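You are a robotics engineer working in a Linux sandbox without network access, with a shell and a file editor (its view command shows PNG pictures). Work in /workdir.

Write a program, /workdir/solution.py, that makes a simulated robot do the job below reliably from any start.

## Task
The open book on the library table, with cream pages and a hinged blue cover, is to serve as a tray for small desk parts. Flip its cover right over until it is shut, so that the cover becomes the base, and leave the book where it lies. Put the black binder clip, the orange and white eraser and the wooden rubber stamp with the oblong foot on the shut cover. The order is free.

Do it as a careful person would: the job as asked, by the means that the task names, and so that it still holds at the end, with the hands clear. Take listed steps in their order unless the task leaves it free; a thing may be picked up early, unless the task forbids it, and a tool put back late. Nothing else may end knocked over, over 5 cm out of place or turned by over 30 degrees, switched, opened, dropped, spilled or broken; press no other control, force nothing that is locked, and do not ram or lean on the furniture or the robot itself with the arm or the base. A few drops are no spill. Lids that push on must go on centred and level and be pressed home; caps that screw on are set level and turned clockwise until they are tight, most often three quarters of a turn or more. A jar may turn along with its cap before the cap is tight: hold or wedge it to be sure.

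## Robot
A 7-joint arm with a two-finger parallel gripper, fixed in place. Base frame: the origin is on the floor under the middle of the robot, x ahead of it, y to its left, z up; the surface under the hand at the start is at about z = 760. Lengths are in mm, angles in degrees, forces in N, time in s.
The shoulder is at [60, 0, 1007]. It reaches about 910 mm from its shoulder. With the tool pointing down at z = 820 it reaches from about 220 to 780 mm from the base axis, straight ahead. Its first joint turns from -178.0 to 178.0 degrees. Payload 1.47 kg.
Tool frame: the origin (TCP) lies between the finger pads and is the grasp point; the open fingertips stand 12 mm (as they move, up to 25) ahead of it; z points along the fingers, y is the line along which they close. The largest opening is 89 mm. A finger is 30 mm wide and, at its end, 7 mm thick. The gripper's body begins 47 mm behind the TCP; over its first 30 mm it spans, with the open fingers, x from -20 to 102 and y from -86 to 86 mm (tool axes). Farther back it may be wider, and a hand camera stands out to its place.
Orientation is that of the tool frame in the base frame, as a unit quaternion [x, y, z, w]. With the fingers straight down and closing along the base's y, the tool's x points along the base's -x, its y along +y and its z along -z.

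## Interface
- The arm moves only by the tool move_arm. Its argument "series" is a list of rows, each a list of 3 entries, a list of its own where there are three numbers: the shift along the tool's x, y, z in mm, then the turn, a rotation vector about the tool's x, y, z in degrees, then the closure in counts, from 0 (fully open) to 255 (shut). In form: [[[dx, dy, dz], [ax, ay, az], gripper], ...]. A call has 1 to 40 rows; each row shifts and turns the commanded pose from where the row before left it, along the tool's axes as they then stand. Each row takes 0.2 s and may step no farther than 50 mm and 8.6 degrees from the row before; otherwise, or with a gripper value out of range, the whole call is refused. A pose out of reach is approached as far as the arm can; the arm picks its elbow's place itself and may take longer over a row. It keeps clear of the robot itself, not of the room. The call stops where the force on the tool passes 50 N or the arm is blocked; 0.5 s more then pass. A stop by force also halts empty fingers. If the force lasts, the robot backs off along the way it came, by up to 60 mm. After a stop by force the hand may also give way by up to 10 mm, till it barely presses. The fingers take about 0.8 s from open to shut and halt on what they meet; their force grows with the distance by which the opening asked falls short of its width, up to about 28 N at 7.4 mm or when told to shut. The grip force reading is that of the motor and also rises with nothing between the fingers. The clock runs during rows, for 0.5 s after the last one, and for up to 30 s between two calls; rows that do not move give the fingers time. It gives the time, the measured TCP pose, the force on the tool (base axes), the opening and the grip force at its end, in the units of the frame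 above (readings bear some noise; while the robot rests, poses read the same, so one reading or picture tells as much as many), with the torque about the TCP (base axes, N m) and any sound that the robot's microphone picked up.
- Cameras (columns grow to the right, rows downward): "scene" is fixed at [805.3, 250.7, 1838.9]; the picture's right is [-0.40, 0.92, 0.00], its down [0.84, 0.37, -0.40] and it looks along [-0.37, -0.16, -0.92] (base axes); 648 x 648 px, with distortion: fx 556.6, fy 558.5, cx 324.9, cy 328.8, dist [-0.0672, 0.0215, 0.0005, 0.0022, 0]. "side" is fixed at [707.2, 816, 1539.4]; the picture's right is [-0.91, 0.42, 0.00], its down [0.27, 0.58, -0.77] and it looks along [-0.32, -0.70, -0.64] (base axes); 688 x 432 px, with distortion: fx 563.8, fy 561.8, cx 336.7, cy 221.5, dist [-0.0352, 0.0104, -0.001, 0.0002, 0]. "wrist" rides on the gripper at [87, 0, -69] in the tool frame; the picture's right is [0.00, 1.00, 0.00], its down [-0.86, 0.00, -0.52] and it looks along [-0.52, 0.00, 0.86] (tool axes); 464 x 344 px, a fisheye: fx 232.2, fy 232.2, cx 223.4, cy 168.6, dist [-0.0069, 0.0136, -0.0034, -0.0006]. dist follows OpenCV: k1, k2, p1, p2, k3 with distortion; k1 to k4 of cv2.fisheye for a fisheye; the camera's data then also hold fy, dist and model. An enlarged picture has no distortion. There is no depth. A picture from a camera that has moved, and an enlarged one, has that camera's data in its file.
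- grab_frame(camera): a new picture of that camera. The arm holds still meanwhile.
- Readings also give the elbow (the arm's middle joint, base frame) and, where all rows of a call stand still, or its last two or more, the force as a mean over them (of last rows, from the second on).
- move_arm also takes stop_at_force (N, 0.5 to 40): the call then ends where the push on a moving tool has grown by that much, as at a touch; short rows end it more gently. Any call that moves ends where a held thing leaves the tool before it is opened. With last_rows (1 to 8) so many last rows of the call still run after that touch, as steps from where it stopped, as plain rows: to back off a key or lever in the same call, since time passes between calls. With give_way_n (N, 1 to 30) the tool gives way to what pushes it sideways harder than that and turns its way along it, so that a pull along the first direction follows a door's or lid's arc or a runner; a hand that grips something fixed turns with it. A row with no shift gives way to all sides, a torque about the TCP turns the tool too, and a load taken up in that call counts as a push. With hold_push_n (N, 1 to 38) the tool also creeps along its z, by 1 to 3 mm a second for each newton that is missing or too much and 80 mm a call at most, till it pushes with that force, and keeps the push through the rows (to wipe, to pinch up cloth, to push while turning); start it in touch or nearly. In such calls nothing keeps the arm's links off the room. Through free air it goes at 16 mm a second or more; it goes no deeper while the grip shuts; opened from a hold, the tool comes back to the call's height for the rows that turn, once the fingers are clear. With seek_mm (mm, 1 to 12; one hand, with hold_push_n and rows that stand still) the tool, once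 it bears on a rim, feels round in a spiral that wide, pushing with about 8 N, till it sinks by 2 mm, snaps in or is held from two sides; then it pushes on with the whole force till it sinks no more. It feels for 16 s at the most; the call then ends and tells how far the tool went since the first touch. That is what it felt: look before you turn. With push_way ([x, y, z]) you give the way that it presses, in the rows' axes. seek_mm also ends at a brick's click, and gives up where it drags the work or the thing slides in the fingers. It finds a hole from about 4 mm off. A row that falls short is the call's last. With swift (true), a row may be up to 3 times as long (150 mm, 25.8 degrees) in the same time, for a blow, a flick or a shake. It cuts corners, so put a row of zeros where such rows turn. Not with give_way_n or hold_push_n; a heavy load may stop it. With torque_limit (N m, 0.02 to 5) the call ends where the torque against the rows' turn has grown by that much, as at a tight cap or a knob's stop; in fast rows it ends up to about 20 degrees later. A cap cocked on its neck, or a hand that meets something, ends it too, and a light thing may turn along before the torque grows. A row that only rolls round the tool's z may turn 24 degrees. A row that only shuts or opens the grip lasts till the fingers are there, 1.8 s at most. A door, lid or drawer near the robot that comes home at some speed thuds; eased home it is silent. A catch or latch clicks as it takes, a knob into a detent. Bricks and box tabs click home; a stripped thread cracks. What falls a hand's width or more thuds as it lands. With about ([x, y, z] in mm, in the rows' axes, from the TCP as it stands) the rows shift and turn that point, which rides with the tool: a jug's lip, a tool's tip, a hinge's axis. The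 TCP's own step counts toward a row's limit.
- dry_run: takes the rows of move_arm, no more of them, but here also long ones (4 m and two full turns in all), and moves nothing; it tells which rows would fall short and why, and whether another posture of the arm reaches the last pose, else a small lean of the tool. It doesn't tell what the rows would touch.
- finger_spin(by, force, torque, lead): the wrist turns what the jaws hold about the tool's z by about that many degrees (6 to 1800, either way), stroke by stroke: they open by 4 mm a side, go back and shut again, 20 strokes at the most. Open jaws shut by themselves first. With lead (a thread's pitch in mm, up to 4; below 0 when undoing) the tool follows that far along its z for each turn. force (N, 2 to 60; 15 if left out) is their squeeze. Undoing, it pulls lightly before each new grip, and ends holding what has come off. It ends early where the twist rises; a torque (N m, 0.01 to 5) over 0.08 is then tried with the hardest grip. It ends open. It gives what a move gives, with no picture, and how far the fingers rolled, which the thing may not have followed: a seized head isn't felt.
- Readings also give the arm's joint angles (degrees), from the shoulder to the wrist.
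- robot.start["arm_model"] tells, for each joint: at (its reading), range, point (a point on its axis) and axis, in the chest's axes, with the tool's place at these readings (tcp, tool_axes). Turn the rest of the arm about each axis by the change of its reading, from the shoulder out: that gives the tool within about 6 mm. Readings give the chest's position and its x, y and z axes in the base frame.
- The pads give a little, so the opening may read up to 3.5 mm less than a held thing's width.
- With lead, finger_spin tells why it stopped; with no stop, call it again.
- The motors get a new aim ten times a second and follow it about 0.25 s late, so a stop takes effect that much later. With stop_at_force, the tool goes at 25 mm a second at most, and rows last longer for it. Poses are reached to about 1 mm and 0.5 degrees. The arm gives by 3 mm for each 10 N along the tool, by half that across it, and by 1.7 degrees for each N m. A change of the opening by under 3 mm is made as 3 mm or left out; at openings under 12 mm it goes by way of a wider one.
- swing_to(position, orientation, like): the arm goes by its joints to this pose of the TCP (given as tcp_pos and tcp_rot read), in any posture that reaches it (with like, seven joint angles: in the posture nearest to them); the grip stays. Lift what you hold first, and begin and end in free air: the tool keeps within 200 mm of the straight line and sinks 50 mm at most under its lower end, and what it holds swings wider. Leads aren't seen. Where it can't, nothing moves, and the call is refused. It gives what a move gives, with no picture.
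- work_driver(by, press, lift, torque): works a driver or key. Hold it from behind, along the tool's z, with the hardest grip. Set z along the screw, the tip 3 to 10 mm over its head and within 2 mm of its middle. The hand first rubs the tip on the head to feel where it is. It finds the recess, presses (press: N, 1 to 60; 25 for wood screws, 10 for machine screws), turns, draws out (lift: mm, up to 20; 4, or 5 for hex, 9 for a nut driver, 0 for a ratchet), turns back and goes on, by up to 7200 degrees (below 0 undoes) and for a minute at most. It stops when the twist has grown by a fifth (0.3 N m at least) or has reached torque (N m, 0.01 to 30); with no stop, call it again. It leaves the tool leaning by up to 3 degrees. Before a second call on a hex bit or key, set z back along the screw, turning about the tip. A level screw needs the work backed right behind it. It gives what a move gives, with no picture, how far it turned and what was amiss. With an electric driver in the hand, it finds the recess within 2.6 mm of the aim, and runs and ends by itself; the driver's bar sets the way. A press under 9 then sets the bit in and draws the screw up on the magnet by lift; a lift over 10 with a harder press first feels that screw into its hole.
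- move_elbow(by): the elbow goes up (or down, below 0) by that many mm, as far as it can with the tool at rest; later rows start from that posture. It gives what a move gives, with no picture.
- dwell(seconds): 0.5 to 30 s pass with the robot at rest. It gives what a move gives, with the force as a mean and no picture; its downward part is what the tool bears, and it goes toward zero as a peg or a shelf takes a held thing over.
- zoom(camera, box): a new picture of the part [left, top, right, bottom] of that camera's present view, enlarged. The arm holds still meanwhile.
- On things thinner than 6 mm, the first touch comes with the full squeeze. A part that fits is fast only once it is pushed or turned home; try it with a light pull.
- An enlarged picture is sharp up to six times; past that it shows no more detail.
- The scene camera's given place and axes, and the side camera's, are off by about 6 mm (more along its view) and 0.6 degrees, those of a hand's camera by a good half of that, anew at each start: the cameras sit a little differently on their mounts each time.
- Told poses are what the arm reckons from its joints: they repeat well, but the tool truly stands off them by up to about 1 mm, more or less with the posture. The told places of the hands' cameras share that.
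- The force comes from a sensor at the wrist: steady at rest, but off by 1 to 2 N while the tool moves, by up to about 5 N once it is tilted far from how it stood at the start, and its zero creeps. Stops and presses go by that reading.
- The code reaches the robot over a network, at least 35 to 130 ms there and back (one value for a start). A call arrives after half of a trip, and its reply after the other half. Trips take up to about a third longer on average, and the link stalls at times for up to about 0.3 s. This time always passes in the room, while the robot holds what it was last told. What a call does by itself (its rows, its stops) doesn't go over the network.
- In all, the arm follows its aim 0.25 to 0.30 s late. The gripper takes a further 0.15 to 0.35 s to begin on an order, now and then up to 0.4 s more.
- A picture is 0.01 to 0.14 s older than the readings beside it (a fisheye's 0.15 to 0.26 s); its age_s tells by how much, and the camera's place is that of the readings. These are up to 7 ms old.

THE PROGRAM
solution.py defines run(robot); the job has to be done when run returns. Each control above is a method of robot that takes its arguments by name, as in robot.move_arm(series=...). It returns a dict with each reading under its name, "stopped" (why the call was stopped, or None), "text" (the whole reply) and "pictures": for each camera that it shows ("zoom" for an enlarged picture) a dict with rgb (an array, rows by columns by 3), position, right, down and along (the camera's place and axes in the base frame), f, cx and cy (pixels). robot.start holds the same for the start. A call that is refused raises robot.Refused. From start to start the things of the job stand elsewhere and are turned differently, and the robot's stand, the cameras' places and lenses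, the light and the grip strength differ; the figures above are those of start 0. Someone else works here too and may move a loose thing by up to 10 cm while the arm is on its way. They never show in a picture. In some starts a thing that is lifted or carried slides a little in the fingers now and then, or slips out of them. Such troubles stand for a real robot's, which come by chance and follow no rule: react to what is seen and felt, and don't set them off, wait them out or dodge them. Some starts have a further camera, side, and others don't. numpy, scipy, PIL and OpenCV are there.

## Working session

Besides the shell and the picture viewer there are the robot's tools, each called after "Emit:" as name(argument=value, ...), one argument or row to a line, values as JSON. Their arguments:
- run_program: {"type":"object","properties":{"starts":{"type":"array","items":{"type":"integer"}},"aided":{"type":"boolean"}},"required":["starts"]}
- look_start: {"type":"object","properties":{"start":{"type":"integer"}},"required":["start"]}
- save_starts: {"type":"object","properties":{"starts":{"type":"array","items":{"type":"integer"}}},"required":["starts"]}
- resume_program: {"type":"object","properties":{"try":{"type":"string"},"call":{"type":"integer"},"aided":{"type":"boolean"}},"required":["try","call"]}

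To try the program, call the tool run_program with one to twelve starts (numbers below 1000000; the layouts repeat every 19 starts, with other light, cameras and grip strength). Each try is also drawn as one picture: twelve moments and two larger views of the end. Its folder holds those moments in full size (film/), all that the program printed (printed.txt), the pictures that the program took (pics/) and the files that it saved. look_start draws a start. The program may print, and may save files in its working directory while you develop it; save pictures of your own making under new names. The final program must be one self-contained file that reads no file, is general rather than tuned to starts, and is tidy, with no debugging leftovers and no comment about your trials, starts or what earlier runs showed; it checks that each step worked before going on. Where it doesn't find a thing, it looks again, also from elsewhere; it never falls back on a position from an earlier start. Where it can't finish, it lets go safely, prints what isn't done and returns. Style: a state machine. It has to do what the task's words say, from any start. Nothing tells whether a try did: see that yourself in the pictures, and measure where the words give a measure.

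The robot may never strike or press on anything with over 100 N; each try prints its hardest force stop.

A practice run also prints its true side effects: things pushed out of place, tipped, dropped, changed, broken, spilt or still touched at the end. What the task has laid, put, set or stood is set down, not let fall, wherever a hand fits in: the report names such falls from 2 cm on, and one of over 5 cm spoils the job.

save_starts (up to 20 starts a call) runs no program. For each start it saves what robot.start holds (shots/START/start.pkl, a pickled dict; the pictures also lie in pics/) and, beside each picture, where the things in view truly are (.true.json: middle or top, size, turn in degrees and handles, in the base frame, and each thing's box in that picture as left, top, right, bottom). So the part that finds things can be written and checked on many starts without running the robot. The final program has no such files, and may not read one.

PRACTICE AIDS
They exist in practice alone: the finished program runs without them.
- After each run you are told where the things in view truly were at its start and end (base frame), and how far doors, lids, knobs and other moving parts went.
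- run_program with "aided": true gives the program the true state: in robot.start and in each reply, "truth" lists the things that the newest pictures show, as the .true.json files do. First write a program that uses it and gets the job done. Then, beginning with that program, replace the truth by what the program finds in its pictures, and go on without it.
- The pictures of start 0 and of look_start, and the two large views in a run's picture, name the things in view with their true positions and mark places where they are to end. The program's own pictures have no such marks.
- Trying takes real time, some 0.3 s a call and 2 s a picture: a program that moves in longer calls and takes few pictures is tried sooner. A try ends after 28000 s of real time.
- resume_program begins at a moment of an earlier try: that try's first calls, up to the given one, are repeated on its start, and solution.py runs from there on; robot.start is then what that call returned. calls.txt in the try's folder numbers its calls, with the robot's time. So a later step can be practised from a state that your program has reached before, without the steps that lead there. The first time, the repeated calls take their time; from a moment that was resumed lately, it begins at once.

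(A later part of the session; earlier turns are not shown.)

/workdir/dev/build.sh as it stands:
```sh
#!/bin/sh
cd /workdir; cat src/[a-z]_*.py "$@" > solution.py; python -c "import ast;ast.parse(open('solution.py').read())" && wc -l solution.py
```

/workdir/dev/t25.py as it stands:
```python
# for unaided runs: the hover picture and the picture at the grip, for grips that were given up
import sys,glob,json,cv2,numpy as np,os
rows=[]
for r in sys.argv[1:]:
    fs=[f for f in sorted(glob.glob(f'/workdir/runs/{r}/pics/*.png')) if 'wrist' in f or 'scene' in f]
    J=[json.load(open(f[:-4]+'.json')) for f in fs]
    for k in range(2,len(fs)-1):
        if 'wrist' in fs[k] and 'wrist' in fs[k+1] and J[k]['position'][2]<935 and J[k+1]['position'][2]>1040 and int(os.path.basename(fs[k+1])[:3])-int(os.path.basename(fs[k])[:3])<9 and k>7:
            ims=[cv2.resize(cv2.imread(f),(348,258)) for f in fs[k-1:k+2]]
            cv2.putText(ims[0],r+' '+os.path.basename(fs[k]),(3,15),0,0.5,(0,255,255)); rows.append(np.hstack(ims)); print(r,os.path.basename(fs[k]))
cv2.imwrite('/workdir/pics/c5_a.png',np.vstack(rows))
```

Emit:
run_program(
  starts=[124,125,126,127,128,129,130,131,132,133,134,135],
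)

```text
start 124: the program ran to its end; ended at 153 s after 87 calls; force stops 0; side effects: none; picture: runs/033_start124/film.png
truly, at the start (base frame, mm): book cover middle [390.0, 445.0, 883.0], turned to 185.0 degrees (shut 0.0, open 185.0); binder clip middle [552.0, 70.0, 768.0], turned 82.0 degrees; eraser middle [589.0, 180.0, 766.0], turned -48.0 degrees; rubber stamp middle [851.0, -17.0, 799.0], turned 150.0 degrees
truly, at the end (base frame, mm): book cover middle [486.0, 349.0, 882.0], turned to -0.0 degrees (shut 0.0, open 185.0); binder clip middle [449.0, 315.0, 901.0], turned 45.0 degrees; eraser middle [526.0, 392.0, 878.0], turned -46.0 degrees; rubber stamp middle [493.0, 356.0, 921.0], turned 135.0 degrees; book middle [482.0, 350.0, 869.0], turned -46.0 degrees; lid middle [443.0, 337.0, 847.0], turned -45.0 degrees; biscuit tin middle [443.0, 337.0, 802.0], turned -45.0 degrees
truly, parts that move: book cover turns from 0 (shut) to 185 (open) degrees: 185 at the start, -0 to 185 on the way, -0 at the end; kitchen scale tare button slides from 0 (shut) to 2 (open) mm: -0 at the start, -0 to -0 on the way, -0 at the end; kettle switch turns from 0 (shut) to 14 (open) degrees: 0 at the start, 0 to 0 on the way, 0 at the end
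Done: the book is shut, with all three parts on it.

start 125: the program ran to its end; ended at 147 s after 88 calls; force stops 0; side effects: none; picture: runs/033_start125/film.png
truly, at the start (base frame, mm): book cover middle [354.0, 410.0, 883.0], turned to 185.0 degrees (shut 0.0, open 185.0); binder clip middle [618.0, 111.0, 768.0], turned 154.0 degrees; eraser middle [568.0, 233.0, 766.0], turned -136.0 degrees; rubber stamp middle [515.0, 149.0, 799.0], turned 81.0 degrees; book middle [446.0, 316.0, 870.0], turned -45.0 degrees; lid middle [408.0, 302.0, 848.0], turned -45.0 degrees
truly, at the end (base frame, mm): book cover middle [451.0, 314.0, 882.0], turned to -0.0 degrees (shut 0.0, open 185.0); binder clip middle [413.0, 278.0, 902.0], turned 45.0 degrees; eraser middle [491.0, 355.0, 878.0], turned 134.0 degrees; rubber stamp middle [457.0, 321.0, 921.0], turned 134.0 degrees; book middle [446.0, 315.0, 869.0], turned -46.0 degrees; lid middle [408.0, 302.0, 847.0], turned -45.0 degrees; biscuit tin middle [408.0, 302.0, 802.0], turned -45.0 degrees
truly, parts that move: book cover turns from 0 (shut) to 185 (open) degrees: 185 at the start, -0 to 185 on the way, -0 at the end; kitchen scale tare button slides from 0 (shut) to 2 (open) mm: -0 at the start, -0 to -0 on the way, -0 at the end
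Done: the book is shut, with all three parts on it.

start 126: the program ran to its end; ended at 162 s after 98 calls; force stops 0; side effects: none; picture: runs/033_start126/film.png
truly, at the start (base frame, mm): book cover middle [425.0, 410.0, 883.0], turned to 185.0 degrees (shut 0.0, open 185.0); binder clip middle [641.0, -49.0, 768.0], turned 150.0 degrees; eraser middle [783.0, -47.0, 766.0], turned 88.0 degrees; rubber stamp middle [618.0, 211.0, 799.0], turned 98.0 degrees; book middle [517.0, 316.0, 870.0], turned -45.0 degrees; lid middle [479.0, 302.0, 848.0], turned -45.0 degrees; biscuit tin middle [479.0, 302.0, 802.0], turned -45.0 degrees
truly, at the end (base frame, mm): book cover middle [522.0, 314.0, 882.0], turned to -0.0 degrees (shut 0.0, open 185.0); binder clip middle [484.0, 279.0, 902.0], turned 45.0 degrees; eraser middle [561.0, 356.0, 878.0], turned 135.0 degrees; rubber stamp middle [530.0, 321.0, 921.0], turned 135.0 degrees; book middle [517.0, 315.0, 869.0], turned -46.0 degrees; lid middle [479.0, 302.0, 847.0], turned -45.0 degrees; biscuit tin middle [479.0, 302.0, 802.0], turned -45.0 degrees
truly, parts that move: book cover turns from 0 (shut) to 185 (open) degrees: 185 at the start, -0 to 185 on the way, -0 at the end; kitchen scale tare button slides from 0 (shut) to 2 (open) mm: -0 at the start, -0 to -0 on the way, -0 at the end; middle table drawer slides from 0 (shut) to 281 (open) mm: 0 at the start, 0 to 0 on the way, 0 at the end; kettle switch turns from 0 (shut) to 14 (open) degrees: 0 at the start, 0 to 0 on the way, 0 at the end
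GRIP: the binder clip was not between the fingers
Done: the book is shut, with all three parts on it.

start 127: the program ran to its end; ended at 155 s after 89 calls; force stops 0; side effects: none; picture: runs/033_start127/film.png
truly, at the start (base frame, mm): book cover middle [284.0, 410.0, 883.0], turned to 185.0 degrees (shut 0.0, open 185.0); binder clip middle [533.0, -82.0, 768.0], turned 147.0 degrees; eraser middle [462.0, 62.0, 766.0], turned 157.0 degrees; rubber stamp middle [643.0, -158.0, 799.0], turned 125.0 degrees; book middle [375.0, 316.0, 870.0], turned -45.0 degrees; lid middle [337.0, 302.0, 848.0], turned -45.0 degrees; biscuit tin middle [337.0, 302.0, 802.0], turned -45.0 degrees
truly, at the end (base frame, mm): book cover middle [380.0, 314.0, 882.0], turned to -0.0 degrees (shut 0.0, open 185.0); binder clip middle [343.0, 277.0, 902.0], turned 45.0 degrees; eraser middle [420.0, 357.0, 878.0], turned 134.0 degrees; rubber stamp middle [391.0, 320.0, 920.0], turned 135.0 degrees; book middle [376.0, 315.0, 869.0], turned -46.0 degrees; lid middle [337.0, 302.0, 847.0], turned -45.0 degrees; biscuit tin middle [337.0, 302.0, 802.0], turned -45.0 degrees
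truly, parts that move: book cover turns from 0 (shut) to 185 (open) degrees: 185 at the start, -0 to 185 on the way, -0 at the end; kitchen scale tare button slides from 0 (shut) to 2 (open) mm: -0 at the start, -0 to -0 on the way, -0 at the end
Done: the book is shut, with all three parts on it.

start 128: the program ran to its end; ended at 152 s after 88 calls; force stops 0; side effects: none; picture: runs/033_start128/film.png
truly, at the start (base frame, mm): book cover middle [354.0, 410.0, 883.0], turned to 185.0 degrees (shut 0.0, open 185.0); binder clip middle [520.0, 164.0, 768.0], turned 161.0 degrees; eraser middle [765.0, -8.0, 766.0], turned -90.0 degrees; rubber stamp middle [644.0, 82.0, 799.0], turned 137.0 degrees
truly, at the end (base frame, mm): book cover middle [451.0, 314.0, 882.0], turned to -0.0 degrees (shut 0.0, open 185.0); binder clip middle [414.0, 279.0, 902.0], turned 46.0 degrees; eraser middle [490.0, 356.0, 878.0], turned -45.0 degrees; rubber stamp middle [460.0, 319.0, 921.0], turned 132.0 degrees; book middle [446.0, 315.0, 869.0], turned -46.0 degrees; lid middle [408.0, 302.0, 847.0], turned -45.0 degrees; biscuit tin middle [408.0, 302.0, 802.0], turned -45.0 degrees
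truly, parts that move: book cover turns from 0 (shut) to 185 (open) degrees: 185 at the start, -0 to 185 on the way, -0 at the end; kitchen scale tare button slides from 0 (shut) to 2 (open) mm: -0 at the start, -0 to -0 on the way, -0 at the end; kettle switch turns from 0 (shut) to 14 (open) degrees: 0 at the start, 0 to 0 on the way, 0 at the end
Done: the book is shut, with all three parts on it.

start 129: the program ran to its end; ended at 156 s after 89 calls; force stops 0; side effects: none; picture: runs/033_start129/film.png
truly, at the start (base frame, mm): book cover middle [319.0, 446.0, 883.0], turned to 185.0 degrees (shut 0.0, open 185.0); binder clip middle [525.0, 72.0, 768.0], turned 113.0 degrees; eraser middle [526.0, 221.0, 766.0], turned -65.0 degrees; rubber stamp middle [604.0, 10.0, 799.0], turned -133.0 degrees
truly, at the end (base frame, mm): book cover middle [416.0, 350.0, 882.0], turned to -0.0 degrees (shut 0.0, open 185.0); binder clip middle [378.0, 313.0, 902.0], turned 45.0 degrees; eraser middle [456.0, 389.0, 878.0], turned -46.0 degrees; rubber stamp middle [423.0, 355.0, 921.0], turned -42.0 degrees; book middle [411.0, 351.0, 869.0], turned -46.0 degrees; lid middle [373.0, 337.0, 847.0], turned -45.0 degrees; biscuit tin middle [373.0, 337.0, 802.0], turned -45.0 degrees
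truly, parts that move: book cover turns from 0 (shut) to 185 (open) degrees: 185 at the start, -0 to 185 on the way, -0 at the end; kitchen scale tare button slides from 0 (shut) to 2 (open) mm: -0 at the start, -0 to -0 on the way, -0 at the end
Done: the book is shut, with all three parts on it.

start 130: the program ran to its end; ended at 151 s after 90 calls; force stops 0; side effects: none; picture: runs/033_start130/film.png
truly, at the start (base frame, mm): book cover middle [319.0, 375.0, 883.0], turned to 185.0 degrees (shut 0.0, open 185.0); binder clip middle [513.0, -32.0, 768.0], turned 86.0 degrees; eraser middle [602.0, -78.0, 766.0], turned 72.0 degrees; rubber stamp middle [510.0, 190.0, 799.0], turned -48.0 degrees; book middle [411.0, 280.0, 870.0], turned -45.0 degrees; lid middle [373.0, 267.0, 848.0], turned -45.0 degrees; biscuit tin middle [373.0, 267.0, 802.0], turned -45.0 degrees
truly, at the end (base frame, mm): book cover middle [416.0, 279.0, 882.0], turned to -0.0 degrees (shut 0.0, open 185.0); binder clip middle [378.0, 246.0, 901.0], turned 45.0 degrees; eraser middle [457.0, 322.0, 878.0], turned -46.0 degrees; rubber stamp middle [425.0, 280.0, 921.0], turned -45.0 degrees; book middle [411.0, 280.0, 869.0], turned -46.0 degrees; lid middle [373.0, 267.0, 847.0], turned -45.0 degrees; biscuit tin middle [373.0, 267.0, 802.0], turned -45.0 degrees
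truly, parts that move: book cover turns from 0 (shut) to 185 (open) degrees: 185 at the start, -0 to 185 on the way, -0 at the end; kitchen scale tare button slides from 0 (shut) to 2 (open) mm: -0 at the start, -0 to -0 on the way, -0 at the end
Done: the book is shut, with all three parts on it.

start 131: the program ran to its end; ended at 148 s after 86 calls; force stops 0; side effects: none; picture: runs/033_start131/film.png
truly, at the start (base frame, mm): book cover middle [354.0, 481.0, 883.0], turned to 185.0 degrees (shut 0.0, open 185.0); binder clip middle [523.0, 197.0, 768.0], turned -76.0 degrees; eraser middle [774.0, 33.0, 766.0], turned -78.0 degrees; rubber stamp middle [582.0, 272.0, 799.0], turned 68.0 degrees; book middle [446.0, 386.0, 870.0], turned -45.0 degrees; lid middle [408.0, 373.0, 848.0], turned -45.0 degrees; biscuit tin middle [408.0, 373.0, 802.0], turned -45.0 degrees
truly, at the end (base frame, mm): book cover middle [451.0, 385.0, 882.0], turned to -0.0 degrees (shut 0.0, open 185.0); binder clip middle [414.0, 347.0, 902.0], turned -135.0 degrees; eraser middle [491.0, 426.0, 878.0], turned -46.0 degrees; rubber stamp middle [455.0, 391.0, 922.0], turned 137.0 degrees; book middle [447.0, 386.0, 869.0], turned -46.0 degrees; lid middle [408.0, 373.0, 847.0], turned -45.0 degrees; biscuit tin middle [408.0, 373.0, 802.0], turned -45.0 degrees
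truly, parts that move: book cover turns from 0 (shut) to 185 (open) degrees: 185 at the start, -0 to 185 on the way, -0 at the end; kitchen scale tare button slides from 0 (shut) to 2 (open) mm: -0 at the start, -0 to -0 on the way, -0 at the end; kettle switch turns from 0 (shut) to 14 (open) degrees: 0 at the start, 0 to 0 on the way, 0 at the end
Done: the book is shut, with all three parts on it.

start 132: the program ran to its end; ended at 149 s after 88 calls; force stops 0; side effects: none; picture: runs/033_start132/film.png
truly, at the start (base frame, mm): book cover middle [354.0, 410.0, 883.0], turned to 185.0 degrees (shut 0.0, open 185.0); binder clip middle [740.0, -59.0, 768.0], turned 79.0 degrees; eraser middle [584.0, 235.0, 766.0], turned -24.0 degrees; rubber stamp middle [614.0, 45.0, 799.0], turned -74.0 degrees
truly, at the end (base frame, mm): book cover middle [451.0, 314.0, 882.0], turned to -0.0 degrees (shut 0.0, open 185.0); binder clip middle [413.0, 278.0, 902.0], turned 45.0 degrees; eraser middle [491.0, 355.0, 878.0], turned -45.0 degrees; rubber stamp middle [459.0, 321.0, 921.0], turned -48.0 degrees; book middle [446.0, 315.0, 869.0], turned -46.0 degrees; lid middle [408.0, 302.0, 847.0], turned -45.0 degrees; biscuit tin middle [408.0, 302.0, 802.0], turned -45.0 degrees
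truly, parts that move: book cover turns from 0 (shut) to 185 (open) degrees: 185 at the start, -0 to 185 on the way, -0 at the end; kitchen scale tare button slides from 0 (shut) to 2 (open) mm: -0 at the start, -0 to -0 on the way, -0 at the end; kettle switch turns from 0 (shut) to 14 (open) degrees: 0 at the start, 0 to 0 on the way, 0 at the end
Done: the book is shut, with all three parts on it.

start 133: the program ran to its end; ended at 146 s after 90 calls; force stops 0; side effects: none; picture: runs/033_start133/film.png
truly, at the start (base frame, mm): book cover middle [390.0, 375.0, 883.0], turned to 185.0 degrees (shut 0.0, open 185.0); binder clip middle [745.0, -38.0, 768.0], turned -167.0 degrees; eraser middle [626.0, -43.0, 766.0], turned -17.0 degrees; rubber stamp middle [763.0, -211.0, 799.0], turned 118.0 degrees; book middle [481.0, 280.0, 870.0], turned -45.0 degrees; lid middle [443.0, 267.0, 848.0], turned -45.0 degrees
truly, at the end (base frame, mm): book cover middle [487.0, 279.0, 882.0], turned to -0.0 degrees (shut 0.0, open 185.0); binder clip middle [450.0, 246.0, 901.0], turned -135.0 degrees; eraser middle [527.0, 323.0, 878.0], turned -46.0 degrees; rubber stamp middle [494.0, 280.0, 921.0], turned 135.0 degrees; book middle [482.0, 280.0, 869.0], turned -46.0 degrees; lid middle [443.0, 267.0, 847.0], turned -45.0 degrees; biscuit tin middle [443.0, 267.0, 802.0], turned -45.0 degrees
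truly, parts that move: book cover turns from 0 (shut) to 185 (open) degrees: 185 at the start, -0 to 185 on the way, -0 at the end; kitchen scale tare button slides from 0 (shut) to 2 (open) mm: -0 at the start, -0 to -0 on the way, -0 at the end; kettle switch turns from 0 (shut) to 14 (open) degrees: 0 at the start, 0 to 0 on the way, 0 at the end
Done: the book is shut, with all three parts on it.

start 134: the program ran to its end; ended at 168 s after 99 calls; force stops 0; side effects: none; picture: runs/033_start134/film.png
truly, at the start (base frame, mm): book cover middle [354.0, 481.0, 883.0], turned to 185.0 degrees (shut 0.0, open 185.0); binder clip middle [738.0, -7.0, 768.0], turned 64.0 degrees; eraser middle [486.0, 114.0, 766.0], turned -164.0 degrees; rubber stamp middle [521.0, 260.0, 799.0], turned 23.0 degrees; lid middle [408.0, 373.0, 848.0], turned -45.0 degrees; book middle [446.0, 387.0, 870.0], turned -45.0 degrees
truly, at the end (base frame, mm): book cover middle [451.0, 385.0, 882.0], turned to -0.0 degrees (shut 0.0, open 185.0); binder clip middle [412.0, 350.0, 902.0], turned 45.0 degrees; eraser middle [491.0, 426.0, 878.0], turned 134.0 degrees; rubber stamp middle [456.0, 391.0, 921.0], turned 135.0 degrees; book middle [446.0, 386.0, 869.0], turned -46.0 degrees; lid middle [408.0, 373.0, 847.0], turned -45.0 degrees; biscuit tin middle [408.0, 373.0, 802.0], turned -45.0 degrees
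truly, parts that move: book cover turns from 0 (shut) to 185 (open) degrees: 185 at the start, -0 to 185 on the way, -0 at the end; kitchen scale tare button slides from 0 (shut) to 2 (open) mm: -0 at the start, -0 to -0 on the way, -0 at the end; kettle switch turns from 0 (shut) to 14 (open) degrees: 0 at the start, 0 to 0 on the way, 0 at the end
GRIP: the eraser was not between the fingers
Done: the book is shut, with all three parts on it.

start 135: the program ran to its end; ended at 166 s after 92 calls; force stops 0; side effects: none; picture: runs/033_start135/film.png
truly, at the start (base frame, mm): book cover middle [425.0, 410.0, 883.0], turned to 185.0 degrees (shut 0.0, open 185.0); binder clip middle [717.0, -58.0, 768.0], turned -149.0 degrees; eraser middle [561.0, 173.0, 766.0], turned 66.0 degrees; rubber stamp middle [840.0, 44.0, 799.0], turned -12.0 degrees
truly, at the end (base frame, mm): book cover middle [522.0, 314.0, 882.0], turned to -0.0 degrees (shut 0.0, open 185.0); binder clip middle [485.0, 278.0, 901.0], turned -135.0 degrees; eraser middle [561.0, 357.0, 878.0], turned -46.0 degrees; rubber stamp middle [532.0, 325.0, 920.0], turned -44.0 degrees; book middle [517.0, 315.0, 869.0], turned -46.0 degrees; lid middle [479.0, 302.0, 847.0], turned -45.0 degrees; biscuit tin middle [479.0, 302.0, 802.0], turned -45.0 degrees
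truly, parts that move: book cover turns from 0 (shut) to 185 (open) degrees: 185 at the start, -0 to 185 on the way, -0 at the end; left table drawer slides from 0 (shut) to 281 (open) mm: 0 at the start, 0 to 0 on the way, 0 at the end; kitchen scale tare button slides from 0 (shut) to 2 (open) mm: -0 at the start, -0 to -0 on the way, -0 at the end; kettle switch turns from 0 (shut) to 14 (open) degrees: 0 at the start, 0 to 0 on the way, 0 at the end
Done: the book is shut, with all three parts on it.
```

```bash
cd /workdir && printf '\n\n' >> src/e_plan.py && dev/build.sh && cp solution.py dev/final_v3.py && python - <<'E'
import re
L=open('/workdir/solution.py').read().split('\n')
for i,l in enumerate(L):
    if re.match(r'(def |class |@|# -----)',l) and i>2 and not L[i-1].startswith('@') and not (L[i-1]=='' and (L[i-2]=='' or L[i-2].startswith('# ---'))) : print('spacing',i+1,l[:50])
    if l!=l.rstrip(): print('trail',i+1)
E
diff dev/final_v2.py solution.py | grep '^>' | cut -c3-; cd dev && python t25.py 033_start126 033_start134
```

```text
1701 solution.py
def below(point):
    """The point of the table that lies straight under this one."""
    return np.array([*point[:2], TABLE_Z])


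    """A picture with its camera. Pixels behind the screens (convex sets of points) count as unseen."""
    def __init__(self, picture, table, screens=(), mount_error=np.zeros(6)):
        self.picture, self.table, self.screens = picture, table, screens
        for piece in screens:
SHUT_BOOK = corners(np.linspace(-HALF_W, HALF_W, 5), np.linspace(-HALF_L, HALF_L, 5), (0, -26))
    fill(book, sheet.pixels(cover.apply(SHUT_BOOK)), 1)
def past_edge(sighting):
    """How far the middle of a part on the cover lies outside the cover's outline; below 0 inside it."""
    return (np.abs(sighting.surface.local(sighting.middle)[:2]) - (HALF_W, HALF_L)).max()


        if past_edge(best) < 8 and best.quality > (GOOD_FIT if past_edge(best) < -6 else SURE_FIT):
    PLANE = level(below(SHOULDER))
        leans = (0, -6, 6, -12, 12) if grip.width < 40 else (0,)
        askew = [(0, 0)] if sighting.part is STAMP else list(product(leans, (0, -20, 20)))
        room = [min(clearance(body + shift + height * UP, blocks), 60) for height in (0, 85)]
        return np.mean(room) - 0.3 * max(0.0, distance - 620)
        wedges = clearance(body + 20 * way, blocks) < min(clearance(body, blocks) - 2, 20)
        if gain < 6 or wedges or not tabletop.is_inland(goal):


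    def look(self, camera="wrist", screens=()):
        """A new view, in which the robot's own hand and the screens hide what lies behind them."""
        table, tool, opening = self.table_colours.get(camera, USUAL_TABLE_COLOUR), self.arm.tool, self.arm.opening
        if camera == "wrist":
            return View(picture, table, [*map(tool.apply, hand_pieces(opening)), *screens], self.mount_error)
        padded = [piece + 12 * np.sign(piece - piece.mean(0)) for piece in whole_hand(opening)]
        return View(picture, table, [*map(tool.apply, padded), *screens])
        picture = self.robot.zoom(camera="wrist", box=box)["pictures"]["zoom"]
        return View(picture, wide.table, wide.screens, self.mount_error)
    def book_blocks(self):
        """The book and what it lies on."""
        thickness = 28 if self.shut else 4
        top = Block.around(self.cover, corners((-HALF_W, HALF_W), (-HALF_L, HALF_L), (0, -thickness)))
        if not self.shut:
            return [top, Block.around(self.cover, corners((-3 * HALF_W, -HALF_W), (-HALF_L, HALF_L), (10, -130)))]
        if self.tin:
            return [top, Block(level(self.tin[0] - 100 * UP), np.array([0, 0, 102.0]), self.tin[1] + 3)]
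        return [top, Block(self.cover.shifted(-90 * UP), np.array([HALF_W, HALF_L, 60]), 20.0)]

        return blocks + self.book_blocks() if self.cover is not None and surface is TABLE else blocks

    def can_be(self, sighting):
        """Whether a part can lie so: over the cover if it rests on that, else outside the tin."""
        if sighting.surface is not TABLE:
            return past_edge(sighting) < 8
        return clearance(sighting.pose.apply(sighting.part.pieces[0][1]), self.book_blocks()) > -4
            self.go_and_face(below(SHOULDER + turn(UP, bearing) @ (600, 0, 0)), 480, lean=25)
    def believes(self, fit, moved):
        """Whether to take a fit, so far from the last sighting, for the part in hand.

        A fair fit will do where it confirms the last one, or where the part has fallen beside the
        book, which may shade it or hold it askew.
        """
        beside_book = fit.surface is TABLE and clearance([fit.middle], self.book_blocks()) < 50
        enough = FAIR_FIT if (self.evidence and moved < 6) or (beside_book and fit.part in self.fallen) else GOOD_FIT
        misses = sum(np.linalg.norm(place - fit.middle) < 25 for place in self.missed)
        return self.can_be(fit) and fit.quality >= enough + 0.07 * misses

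        wide = self.eyes.look(screens=[self.cover.apply(SHUT_BOOK)] if surface is TABLE else [])
        for rough in sorted(spot_part(wide, part, surface, rests, near, radius), key=self.can_be, reverse=True)[:2]:
            if not self.believes(fits[0], moved):
        rise = max(40.0, 0.75 * self.part.points[:, 2].max()) - (lift.pos - self.arm.tool.pos)[2]
        ends = lift.shifted(max(0.0, rise) * UP), lower.shifted(25 * surface.z)
            for near, surface, sideways in self.clues():
        """Where the part in hand may be, the likeliest first: (place, surface, from how far aside to look)."""
        part, sides = self.part, cycle((0, 25, -25))
            yield self.seen[part].middle, self.seen[part].surface, next(sides)
            yield below(self.fallen[part].pos), TABLE, next(sides)
            under_book = below(self.cover.pos + 70 * outward(self.cover.pos))
            if np.linalg.norm(below(self.fallen[part].pos) - under_book) < 220:
                yield from ((under_book, TABLE, side) for side in (45, -45))
                    yield rough.middle, TABLE, next(sides)
033_start126 069_wrist.png
033_start134 046_wrist.png
```

View /workdir/pics/c5_a.png

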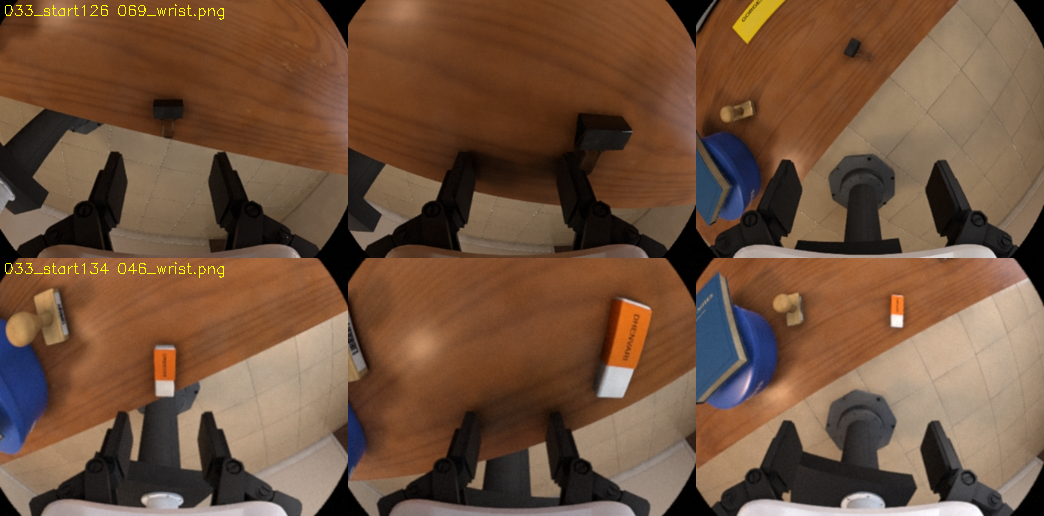

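Emit:
run_program(
  starts=[136,137,138,139,140,141,142,143,144,145,146,147],
)

```text
start 136: the program ran to its end; ended at 284 s after 160 calls; force stops 0; side effects: none; picture: runs/034_start136/film.png
truly, at the start (base frame, mm): book cover middle [319.0, 446.0, 883.0], turned to 185.0 degrees (shut 0.0, open 185.0); binder clip middle [502.0, 217.0, 768.0], turned -28.0 degrees; eraser middle [743.0, 45.0, 766.0], turned 152.0 degrees; rubber stamp middle [665.0, -10.0, 799.0], turned -15.0 degrees; book middle [411.0, 351.0, 870.0], turned -45.0 degrees; lid middle [373.0, 337.0, 848.0], turned -45.0 degrees
truly, at the end (base frame, mm): book cover middle [416.0, 350.0, 882.0], turned to -0.0 degrees (shut 0.0, open 185.0); binder clip middle [378.0, 311.0, 902.0], turned 46.0 degrees; eraser middle [455.0, 390.0, 878.0], turned 135.0 degrees; rubber stamp middle [424.0, 357.0, 921.0], turned 136.0 degrees; book middle [411.0, 351.0, 869.0], turned -46.0 degrees; lid middle [373.0, 337.0, 847.0], turned -45.0 degrees; biscuit tin middle [373.0, 337.0, 802.0], turned -45.0 degrees
truly, parts that move: book cover turns from 0 (shut) to 185 (open) degrees: 185 at the start, -0 to 185 on the way, -0 at the end; left table drawer slides from 0 (shut) to 281 (open) mm: 0 at the start, 0 to 0 on the way, 0 at the end; kitchen scale tare button slides from 0 (shut) to 2 (open) mm: -0 at the start, -0 to -0 on the way, -0 at the end; kettle switch turns from 0 (shut) to 14 (open) degrees: 0 at the start, 0 to 0 on the way, 0 at the end
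CARRY: the part slipped out of the fingers
CARRY: the part slipped out of the fingers
CARRY: the part slipped out of the fingers
Done: the book is shut, with all three parts on it.

start 137: the program ran to its end; ended at 163 s after 92 calls; force stops 0; side effects: none; picture: runs/034_start137/film.png
truly, at the start (base frame, mm): book cover middle [354.0, 410.0, 883.0], turned to 185.0 degrees (shut 0.0, open 185.0); binder clip middle [660.0, 148.0, 768.0], turned -168.0 degrees; eraser middle [671.0, -49.0, 766.0], turned -98.0 degrees; rubber stamp middle [816.0, -1.0, 799.0], turned 6.0 degrees; lid middle [408.0, 302.0, 848.0], turned -45.0 degrees; book middle [446.0, 316.0, 870.0], turned -45.0 degrees; biscuit tin middle [408.0, 302.0, 802.0], turned -45.0 degrees
truly, at the end (base frame, mm): book cover middle [451.0, 314.0, 882.0], turned to -0.0 degrees (shut 0.0, open 185.0); binder clip middle [412.0, 281.0, 902.0], turned 45.0 degrees; eraser middle [492.0, 359.0, 878.0], turned 134.0 degrees; rubber stamp middle [459.0, 323.0, 921.0], turned -50.0 degrees; book middle [446.0, 315.0, 869.0], turned -46.0 degrees; lid middle [408.0, 302.0, 847.0], turned -45.0 degrees; biscuit tin middle [408.0, 302.0, 802.0], turned -45.0 degrees
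truly, parts that move: book cover turns from 0 (shut) to 185 (open) degrees: 185 at the start, -0 to 185 on the way, -0 at the end; kitchen scale tare button slides from 0 (shut) to 2 (open) mm: -0 at the start, -0 to -0 on the way, -0 at the end; kettle switch turns from 0 (shut) to 14 (open) degrees: 0 at the start, 0 to 0 on the way, 0 at the end
Done: the book is shut, with all three parts on it.

start 138: the program ran to its end; ended at 166 s after 91 calls; force stops 0; side effects: none; picture: runs/034_start138/film.png
truly, at the start (base frame, mm): book cover middle [354.0, 410.0, 883.0], turned to 185.0 degrees (shut 0.0, open 185.0); binder clip middle [568.0, -36.0, 768.0], turned -38.0 degrees; eraser middle [662.0, 46.0, 766.0], turned 142.0 degrees; rubber stamp middle [870.0, -92.0, 799.0], turned 1.0 degrees; book middle [446.0, 316.0, 870.0], turned -45.0 degrees; lid middle [408.0, 302.0, 848.0], turned -45.0 degrees
truly, at the end (base frame, mm): book cover middle [451.0, 314.0, 882.0], turned to -0.0 degrees (shut 0.0, open 185.0); binder clip middle [415.0, 275.0, 901.0], turned -135.0 degrees; eraser middle [490.0, 353.0, 878.0], turned 134.0 degrees; rubber stamp middle [456.0, 318.0, 922.0], turned -46.0 degrees; book middle [446.0, 315.0, 869.0], turned -46.0 degrees; lid middle [408.0, 302.0, 847.0], turned -45.0 degrees; biscuit tin middle [408.0, 302.0, 802.0], turned -45.0 degrees
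truly, parts that move: book cover turns from 0 (shut) to 185 (open) degrees: 185 at the start, -0 to 185 on the way, -0 at the end; kitchen scale tare button slides from 0 (shut) to 2 (open) mm: -0 at the start, -0 to -0 on the way, -0 at the end; kettle switch turns from 0 (shut) to 14 (open) degrees: 0 at the start, 0 to 0 on the way, 0 at the end
Done: the book is shut, with all three parts on it.

start 139: the program ran to its end; ended at 154 s after 87 calls; force stops 0; side effects: none; picture: runs/034_start139/film.png
truly, at the start (base frame, mm): book cover middle [354.0, 339.0, 883.0], turned to 185.0 degrees (shut 0.0, open 185.0); binder clip middle [636.0, -169.0, 768.0], turned 1.0 degrees; eraser middle [591.0, -10.0, 766.0], turned -33.0 degrees; rubber stamp middle [803.0, -107.0, 799.0], turned -69.0 degrees; book middle [446.0, 245.0, 870.0], turned -45.0 degrees; lid middle [408.0, 231.0, 848.0], turned -45.0 degrees
truly, at the end (base frame, mm): book cover middle [451.0, 243.0, 882.0], turned to -0.0 degrees (shut 0.0, open 185.0); binder clip middle [414.0, 207.0, 901.0], turned 45.0 degrees; eraser middle [493.0, 284.0, 878.0], turned -46.0 degrees; rubber stamp middle [462.0, 255.0, 920.0], turned -50.0 degrees; book middle [447.0, 245.0, 869.0], turned -46.0 degrees; lid middle [408.0, 231.0, 847.0], turned -45.0 degrees; biscuit tin middle [408.0, 231.0, 802.0], turned -45.0 degrees
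truly, parts that move: book cover turns from 0 (shut) to 185 (open) degrees: 185 at the start, -0 to 185 on the way, -0 at the end; kitchen scale tare button slides from 0 (shut) to 2 (open) mm: -0 at the start, -0 to -0 on the way, -0 at the end; middle table drawer slides from 0 (shut) to 281 (open) mm: 0 at the start, 0 to 0 on the way, 0 at the end; left table drawer slides from 0 (shut) to 281 (open) mm: 0 at the start, 0 to 0 on the way, 0 at the end; kettle switch turns from 0 (shut) to 14 (open) degrees: 0 at the start, 0 to 0 on the way, 0 at the end
Done: the book is shut, with all three parts on it.

start 140: the program ran to its end; ended at 171 s after 99 calls; force stops 0; side effects: none; picture: runs/034_start140/film.png
truly, at the start (base frame, mm): book cover middle [354.0, 410.0, 883.0], turned to 185.0 degrees (shut 0.0, open 185.0); binder clip middle [508.0, 40.0, 768.0], turned -175.0 degrees; eraser middle [806.0, 7.0, 766.0], turned 87.0 degrees; rubber stamp middle [706.0, -139.0, 799.0], turned -104.0 degrees; lid middle [408.0, 302.0, 848.0], turned -45.0 degrees; book middle [446.0, 316.0, 870.0], turned -45.0 degrees
truly, at the end (base frame, mm): book cover middle [451.0, 314.0, 882.0], turned to -0.0 degrees (shut 0.0, open 185.0); binder clip middle [414.0, 279.0, 901.0], turned 45.0 degrees; eraser middle [492.0, 355.0, 878.0], turned 134.0 degrees; rubber stamp middle [459.0, 318.0, 921.0], turned -45.0 degrees; book middle [447.0, 315.0, 869.0], turned -46.0 degrees; lid middle [408.0, 302.0, 847.0], turned -45.0 degrees; biscuit tin middle [408.0, 302.0, 802.0], turned -45.0 degrees
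truly, parts that move: book cover turns from 0 (shut) to 185 (open) degrees: 185 at the start, -0 to 185 on the way, -0 at the end; left table drawer slides from 0 (shut) to 281 (open) mm: 0 at the start, 0 to 0 on the way, 0 at the end; kitchen scale tare button slides from 0 (shut) to 2 (open) mm: -0 at the start, -0 to -0 on the way, -0 at the end; middle table drawer slides from 0 (shut) to 281 (open) mm: 0 at the start, 0 to 0 on the way, 0 at the end; kettle switch turns from 0 (shut) to 14 (open) degrees: 0 at the start, 0 to 0 on the way, 0 at the end
GRIP: the binder clip was not between the fingers
Done: the book is shut, with all three parts on it.

start 141: the program ran to its end; ended at 161 s after 89 calls; force stops 0; side effects: none; picture: runs/034_start141/film.png
truly, at the start (base frame, mm): book cover middle [319.0, 446.0, 883.0], turned to 185.0 degrees (shut 0.0, open 185.0); binder clip middle [705.0, -6.0, 768.0], turned -41.0 degrees; eraser middle [582.0, 270.0, 766.0], turned -112.0 degrees; rubber stamp middle [586.0, -81.0, 799.0], turned 128.0 degrees; book middle [411.0, 351.0, 870.0], turned -45.0 degrees; lid middle [373.0, 337.0, 848.0], turned -45.0 degrees
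truly, at the end (base frame, mm): book cover middle [416.0, 350.0, 882.0], turned to -0.0 degrees (shut 0.0, open 185.0); binder clip middle [378.0, 311.0, 902.0], turned -135.0 degrees; eraser middle [456.0, 390.0, 878.0], turned 134.0 degrees; rubber stamp middle [423.0, 353.0, 921.0], turned 132.0 degrees; book middle [411.0, 351.0, 869.0], turned -46.0 degrees; lid middle [373.0, 337.0, 847.0], turned -45.0 degrees; biscuit tin middle [373.0, 337.0, 802.0], turned -45.0 degrees
truly, parts that move: book cover turns from 0 (shut) to 185 (open) degrees: 185 at the start, -0 to 185 on the way, -0 at the end; kitchen scale tare button slides from 0 (shut) to 2 (open) mm: -0 at the start, -0 to -0 on the way, -0 at the end; kettle switch turns from 0 (shut) to 14 (open) degrees: 0 at the start, 0 to 0 on the way, 0 at the end
Done: the book is shut, with all three parts on it.

start 142: the program ran to its end; ended at 164 s after 100 calls; force stops 0; side effects: none; picture: runs/034_start142/film.png
truly, at the start (base frame, mm): book cover middle [354.0, 410.0, 883.0], turned to 185.0 degrees (shut 0.0, open 185.0); binder clip middle [678.0, -42.0, 768.0], turned -159.0 degrees; eraser middle [562.0, 183.0, 766.0], turned 14.0 degrees; rubber stamp middle [603.0, 95.0, 799.0], turned -54.0 degrees
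truly, at the end (base frame, mm): book cover middle [451.0, 314.0, 882.0], turned to -0.0 degrees (shut 0.0, open 185.0); binder clip middle [415.0, 277.0, 901.0], turned -135.0 degrees; eraser middle [491.0, 355.0, 878.0], turned -46.0 degrees; rubber stamp middle [459.0, 320.0, 921.0], turned -47.0 degrees; book middle [447.0, 315.0, 869.0], turned -46.0 degrees; lid middle [408.0, 302.0, 847.0], turned -45.0 degrees; biscuit tin middle [408.0, 302.0, 802.0], turned -45.0 degrees
truly, parts that move: book cover turns from 0 (shut) to 185 (open) degrees: 185 at the start, -0 to 185 on the way, -0 at the end; kitchen scale tare button slides from 0 (shut) to 2 (open) mm: -0 at the start, -0 to -0 on the way, -0 at the end
GRIP: the eraser was not between the fingers
Done: the book is shut, with all three parts on it.

start 143: the program ran to its end; ended at 175 s after 100 calls; force stops 0; side effects: none; picture: runs/034_start143/film.png
truly, at the start (base frame, mm): book cover middle [390.0, 446.0, 883.0], turned to 185.0 degrees (shut 0.0, open 185.0); binder clip middle [552.0, 70.0, 768.0], turned 82.0 degrees; eraser middle [589.0, 181.0, 766.0], turned -47.0 degrees; rubber stamp middle [851.0, -17.0, 799.0], turned 150.0 degrees; book middle [481.0, 351.0, 870.0], turned -45.0 degrees; lid middle [443.0, 337.0, 848.0], turned -45.0 degrees; biscuit tin middle [443.0, 337.0, 802.0], turned -45.0 degrees
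truly, at the end (base frame, mm): book cover middle [486.0, 350.0, 882.0], turned to -0.0 degrees (shut 0.0, open 185.0); binder clip middle [446.0, 312.0, 902.0], turned 45.0 degrees; eraser middle [527.0, 388.0, 878.0], turned -46.0 degrees; rubber stamp middle [494.0, 352.0, 921.0], turned 138.0 degrees; book middle [482.0, 351.0, 869.0], turned -46.0 degrees; lid middle [443.0, 337.0, 847.0], turned -45.0 degrees; biscuit tin middle [443.0, 337.0, 802.0], turned -45.0 degrees
truly, parts that move: book cover turns from 0 (shut) to 185 (open) degrees: 185 at the start, -0 to 185 on the way, -0 at the end; kitchen scale tare button slides from 0 (shut) to 2 (open) mm: -0 at the start, -0 to -0 on the way, -0 at the end; kettle switch turns from 0 (shut) to 14 (open) degrees: 0 at the start, 0 to 0 on the way, 0 at the end
GRIP: the eraser was not between the fingers
Done: the book is shut, with all three parts on it.

start 144: the program ran to its end; ended at 167 s after 101 calls; force stops 0; side effects: none; picture: runs/034_start144/film.png
truly, at the start (base frame, mm): book cover middle [354.0, 410.0, 883.0], turned to 185.0 degrees (shut 0.0, open 185.0); binder clip middle [618.0, 110.0, 768.0], turned 154.0 degrees; eraser middle [568.0, 233.0, 766.0], turned -136.0 degrees; rubber stamp middle [515.0, 148.0, 799.0], turned 81.0 degrees
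truly, at the end (base frame, mm): book cover middle [451.0, 314.0, 882.0], turned to -0.0 degrees (shut 0.0, open 185.0); binder clip middle [412.0, 277.0, 902.0], turned 45.0 degrees; eraser middle [491.0, 356.0, 878.0], turned 134.0 degrees; rubber stamp middle [460.0, 319.0, 921.0], turned 138.0 degrees; book middle [447.0, 315.0, 869.0], turned -46.0 degrees; lid middle [408.0, 302.0, 847.0], turned -45.0 degrees; biscuit tin middle [408.0, 302.0, 802.0], turned -45.0 degrees
truly, parts that move: book cover turns from 0 (shut) to 185 (open) degrees: 185 at the start, -0 to 185 on the way, -0 at the end; left table drawer slides from 0 (shut) to 281 (open) mm: 0 at the start, 0 to 0 on the way, 0 at the end; middle table drawer slides from 0 (shut) to 281 (open) mm: 0 at the start, 0 to 0 on the way, 0 at the end; kitchen scale tare button slides from 0 (shut) to 2 (open) mm: -0 at the start, -0 to -0 on the way, -0 at the end
GRIP: the eraser was not between the fingers
Done: the book is shut, with all three parts on it.

start 145: the program ran to its end; ended at 152 s after 88 calls; force stops 0; side effects: none; picture: runs/034_start145/film.png
truly, at the start (base frame, mm): book cover middle [425.0, 410.0, 883.0], turned to 185.0 degrees (shut 0.0, open 185.0); binder clip middle [641.0, -49.0, 768.0], turned 150.0 degrees; eraser middle [783.0, -47.0, 766.0], turned 88.0 degrees; rubber stamp middle [618.0, 211.0, 799.0], turned 98.0 degrees
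truly, at the end (base frame, mm): book cover middle [522.0, 314.0, 882.0], turned to -0.0 degrees (shut 0.0, open 185.0); binder clip middle [484.0, 277.0, 902.0], turned 45.0 degrees; eraser middle [560.0, 356.0, 878.0], turned 135.0 degrees; rubber stamp middle [531.0, 320.0, 921.0], turned 137.0 degrees; book middle [517.0, 315.0, 869.0], turned -46.0 degrees; lid middle [479.0, 302.0, 847.0], turned -45.0 degrees; biscuit tin middle [479.0, 302.0, 802.0], turned -45.0 degrees
truly, parts that move: book cover turns from 0 (shut) to 185 (open) degrees: 185 at the start, -0 to 185 on the way, -0 at the end; kitchen scale tare button slides from 0 (shut) to 2 (open) mm: -0 at the start, -0 to -0 on the way, -0 at the end
Done: the book is shut, with all three parts on it.

start 146: the program ran to its end; ended at 187 s after 109 calls; force stops 0; side effects: none; picture: runs/034_start146/film.png
truly, at the start (base frame, mm): book cover middle [284.0, 410.0, 883.0], turned to 185.0 degrees (shut 0.0, open 185.0); binder clip middle [533.0, -82.0, 768.0], turned 147.0 degrees; eraser middle [462.0, 62.0, 766.0], turned 157.0 degrees; rubber stamp middle [644.0, -158.0, 799.0], turned 125.0 degrees; book middle [375.0, 316.0, 870.0], turned -45.0 degrees; lid middle [337.0, 302.0, 848.0], turned -45.0 degrees; biscuit tin middle [337.0, 302.0, 802.0], turned -45.0 degrees
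truly, at the end (base frame, mm): book cover middle [380.0, 314.0, 882.0], turned to -0.0 degrees (shut 0.0, open 185.0); binder clip middle [341.0, 278.0, 902.0], turned 45.0 degrees; eraser middle [420.0, 355.0, 878.0], turned 135.0 degrees; rubber stamp middle [390.0, 311.0, 921.0], turned 138.0 degrees; book middle [376.0, 315.0, 869.0], turned -46.0 degrees; lid middle [337.0, 302.0, 847.0], turned -45.0 degrees; biscuit tin middle [337.0, 302.0, 802.0], turned -45.0 degrees
truly, parts that move: book cover turns from 0 (shut) to 185 (open) degrees: 185 at the start, -0 to 185 on the way, -0 at the end; kitchen scale tare button slides from 0 (shut) to 2 (open) mm: -0 at the start, -0 to -0 on the way, -0 at the end
CARRY: the part slipped out of the fingers
Done: the book is shut, with all three parts on it.

start 147: the program ran to its end; ended at 211 s after 119 calls; force stops 0; side effects: none; picture: runs/034_start147/film.png
truly, at the start (base frame, mm): book cover middle [354.0, 410.0, 883.0], turned to 185.0 degrees (shut 0.0, open 185.0); binder clip middle [520.0, 164.0, 768.0], turned 161.0 degrees; eraser middle [765.0, -8.0, 766.0], turned -90.0 degrees; rubber stamp middle [644.0, 82.0, 799.0], turned 137.0 degrees
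truly, at the end (base frame, mm): book cover middle [451.0, 314.0, 882.0], turned to -0.0 degrees (shut 0.0, open 185.0); binder clip middle [413.0, 279.0, 902.0], turned 46.0 degrees; eraser middle [491.0, 355.0, 878.0], turned -45.0 degrees; rubber stamp middle [463.0, 321.0, 920.0], turned 130.0 degrees; book middle [446.0, 315.0, 869.0], turned -46.0 degrees; lid middle [408.0, 302.0, 847.0], turned -45.0 degrees; biscuit tin middle [408.0, 302.0, 802.0], turned -45.0 degrees
truly, parts that move: book cover turns from 0 (shut) to 185 (open) degrees: 185 at the start, -0 to 185 on the way, -0 at the end; kitchen scale tare button slides from 0 (shut) to 2 (open) mm: -0 at the start, -0 to -0 on the way, -0 at the end; kettle switch turns from 0 (shut) to 14 (open) degrees: 0 at the start, 0 to 0 on the way, 0 at the end
CARRY: the part slipped out of the fingers
Done: the book is shut, with all three parts on it.
```

```bash
cd /workdir; cd dev && python t25.py 034_start140 034_start142 034_start143 034_start144; cd ..; for r in 136 146 147; do echo == $r; grep -n -i "left the tool" runs/034_start$r/calls.txt | cut -c1-220; done; head -5 runs/034_start136/calls.txt | cut -c1-200; cat src/[a-z]_*.py | cmp - solution.py && cmp solution.py runs/034_start147/solution.py && echo "final file = tested file"
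```

```text
034_start140 069_wrist.png
034_start142 046_wrist.png
034_start143 046_wrist.png
034_start144 046_wrist.png
== 136
== 146
== 147
1 0.1 s grab_frame
2 4.1 s swing_to
3 4.3 s grab_frame
4 9.2 s move_arm
5 9.4 s grab_frame
final file = tested file
```

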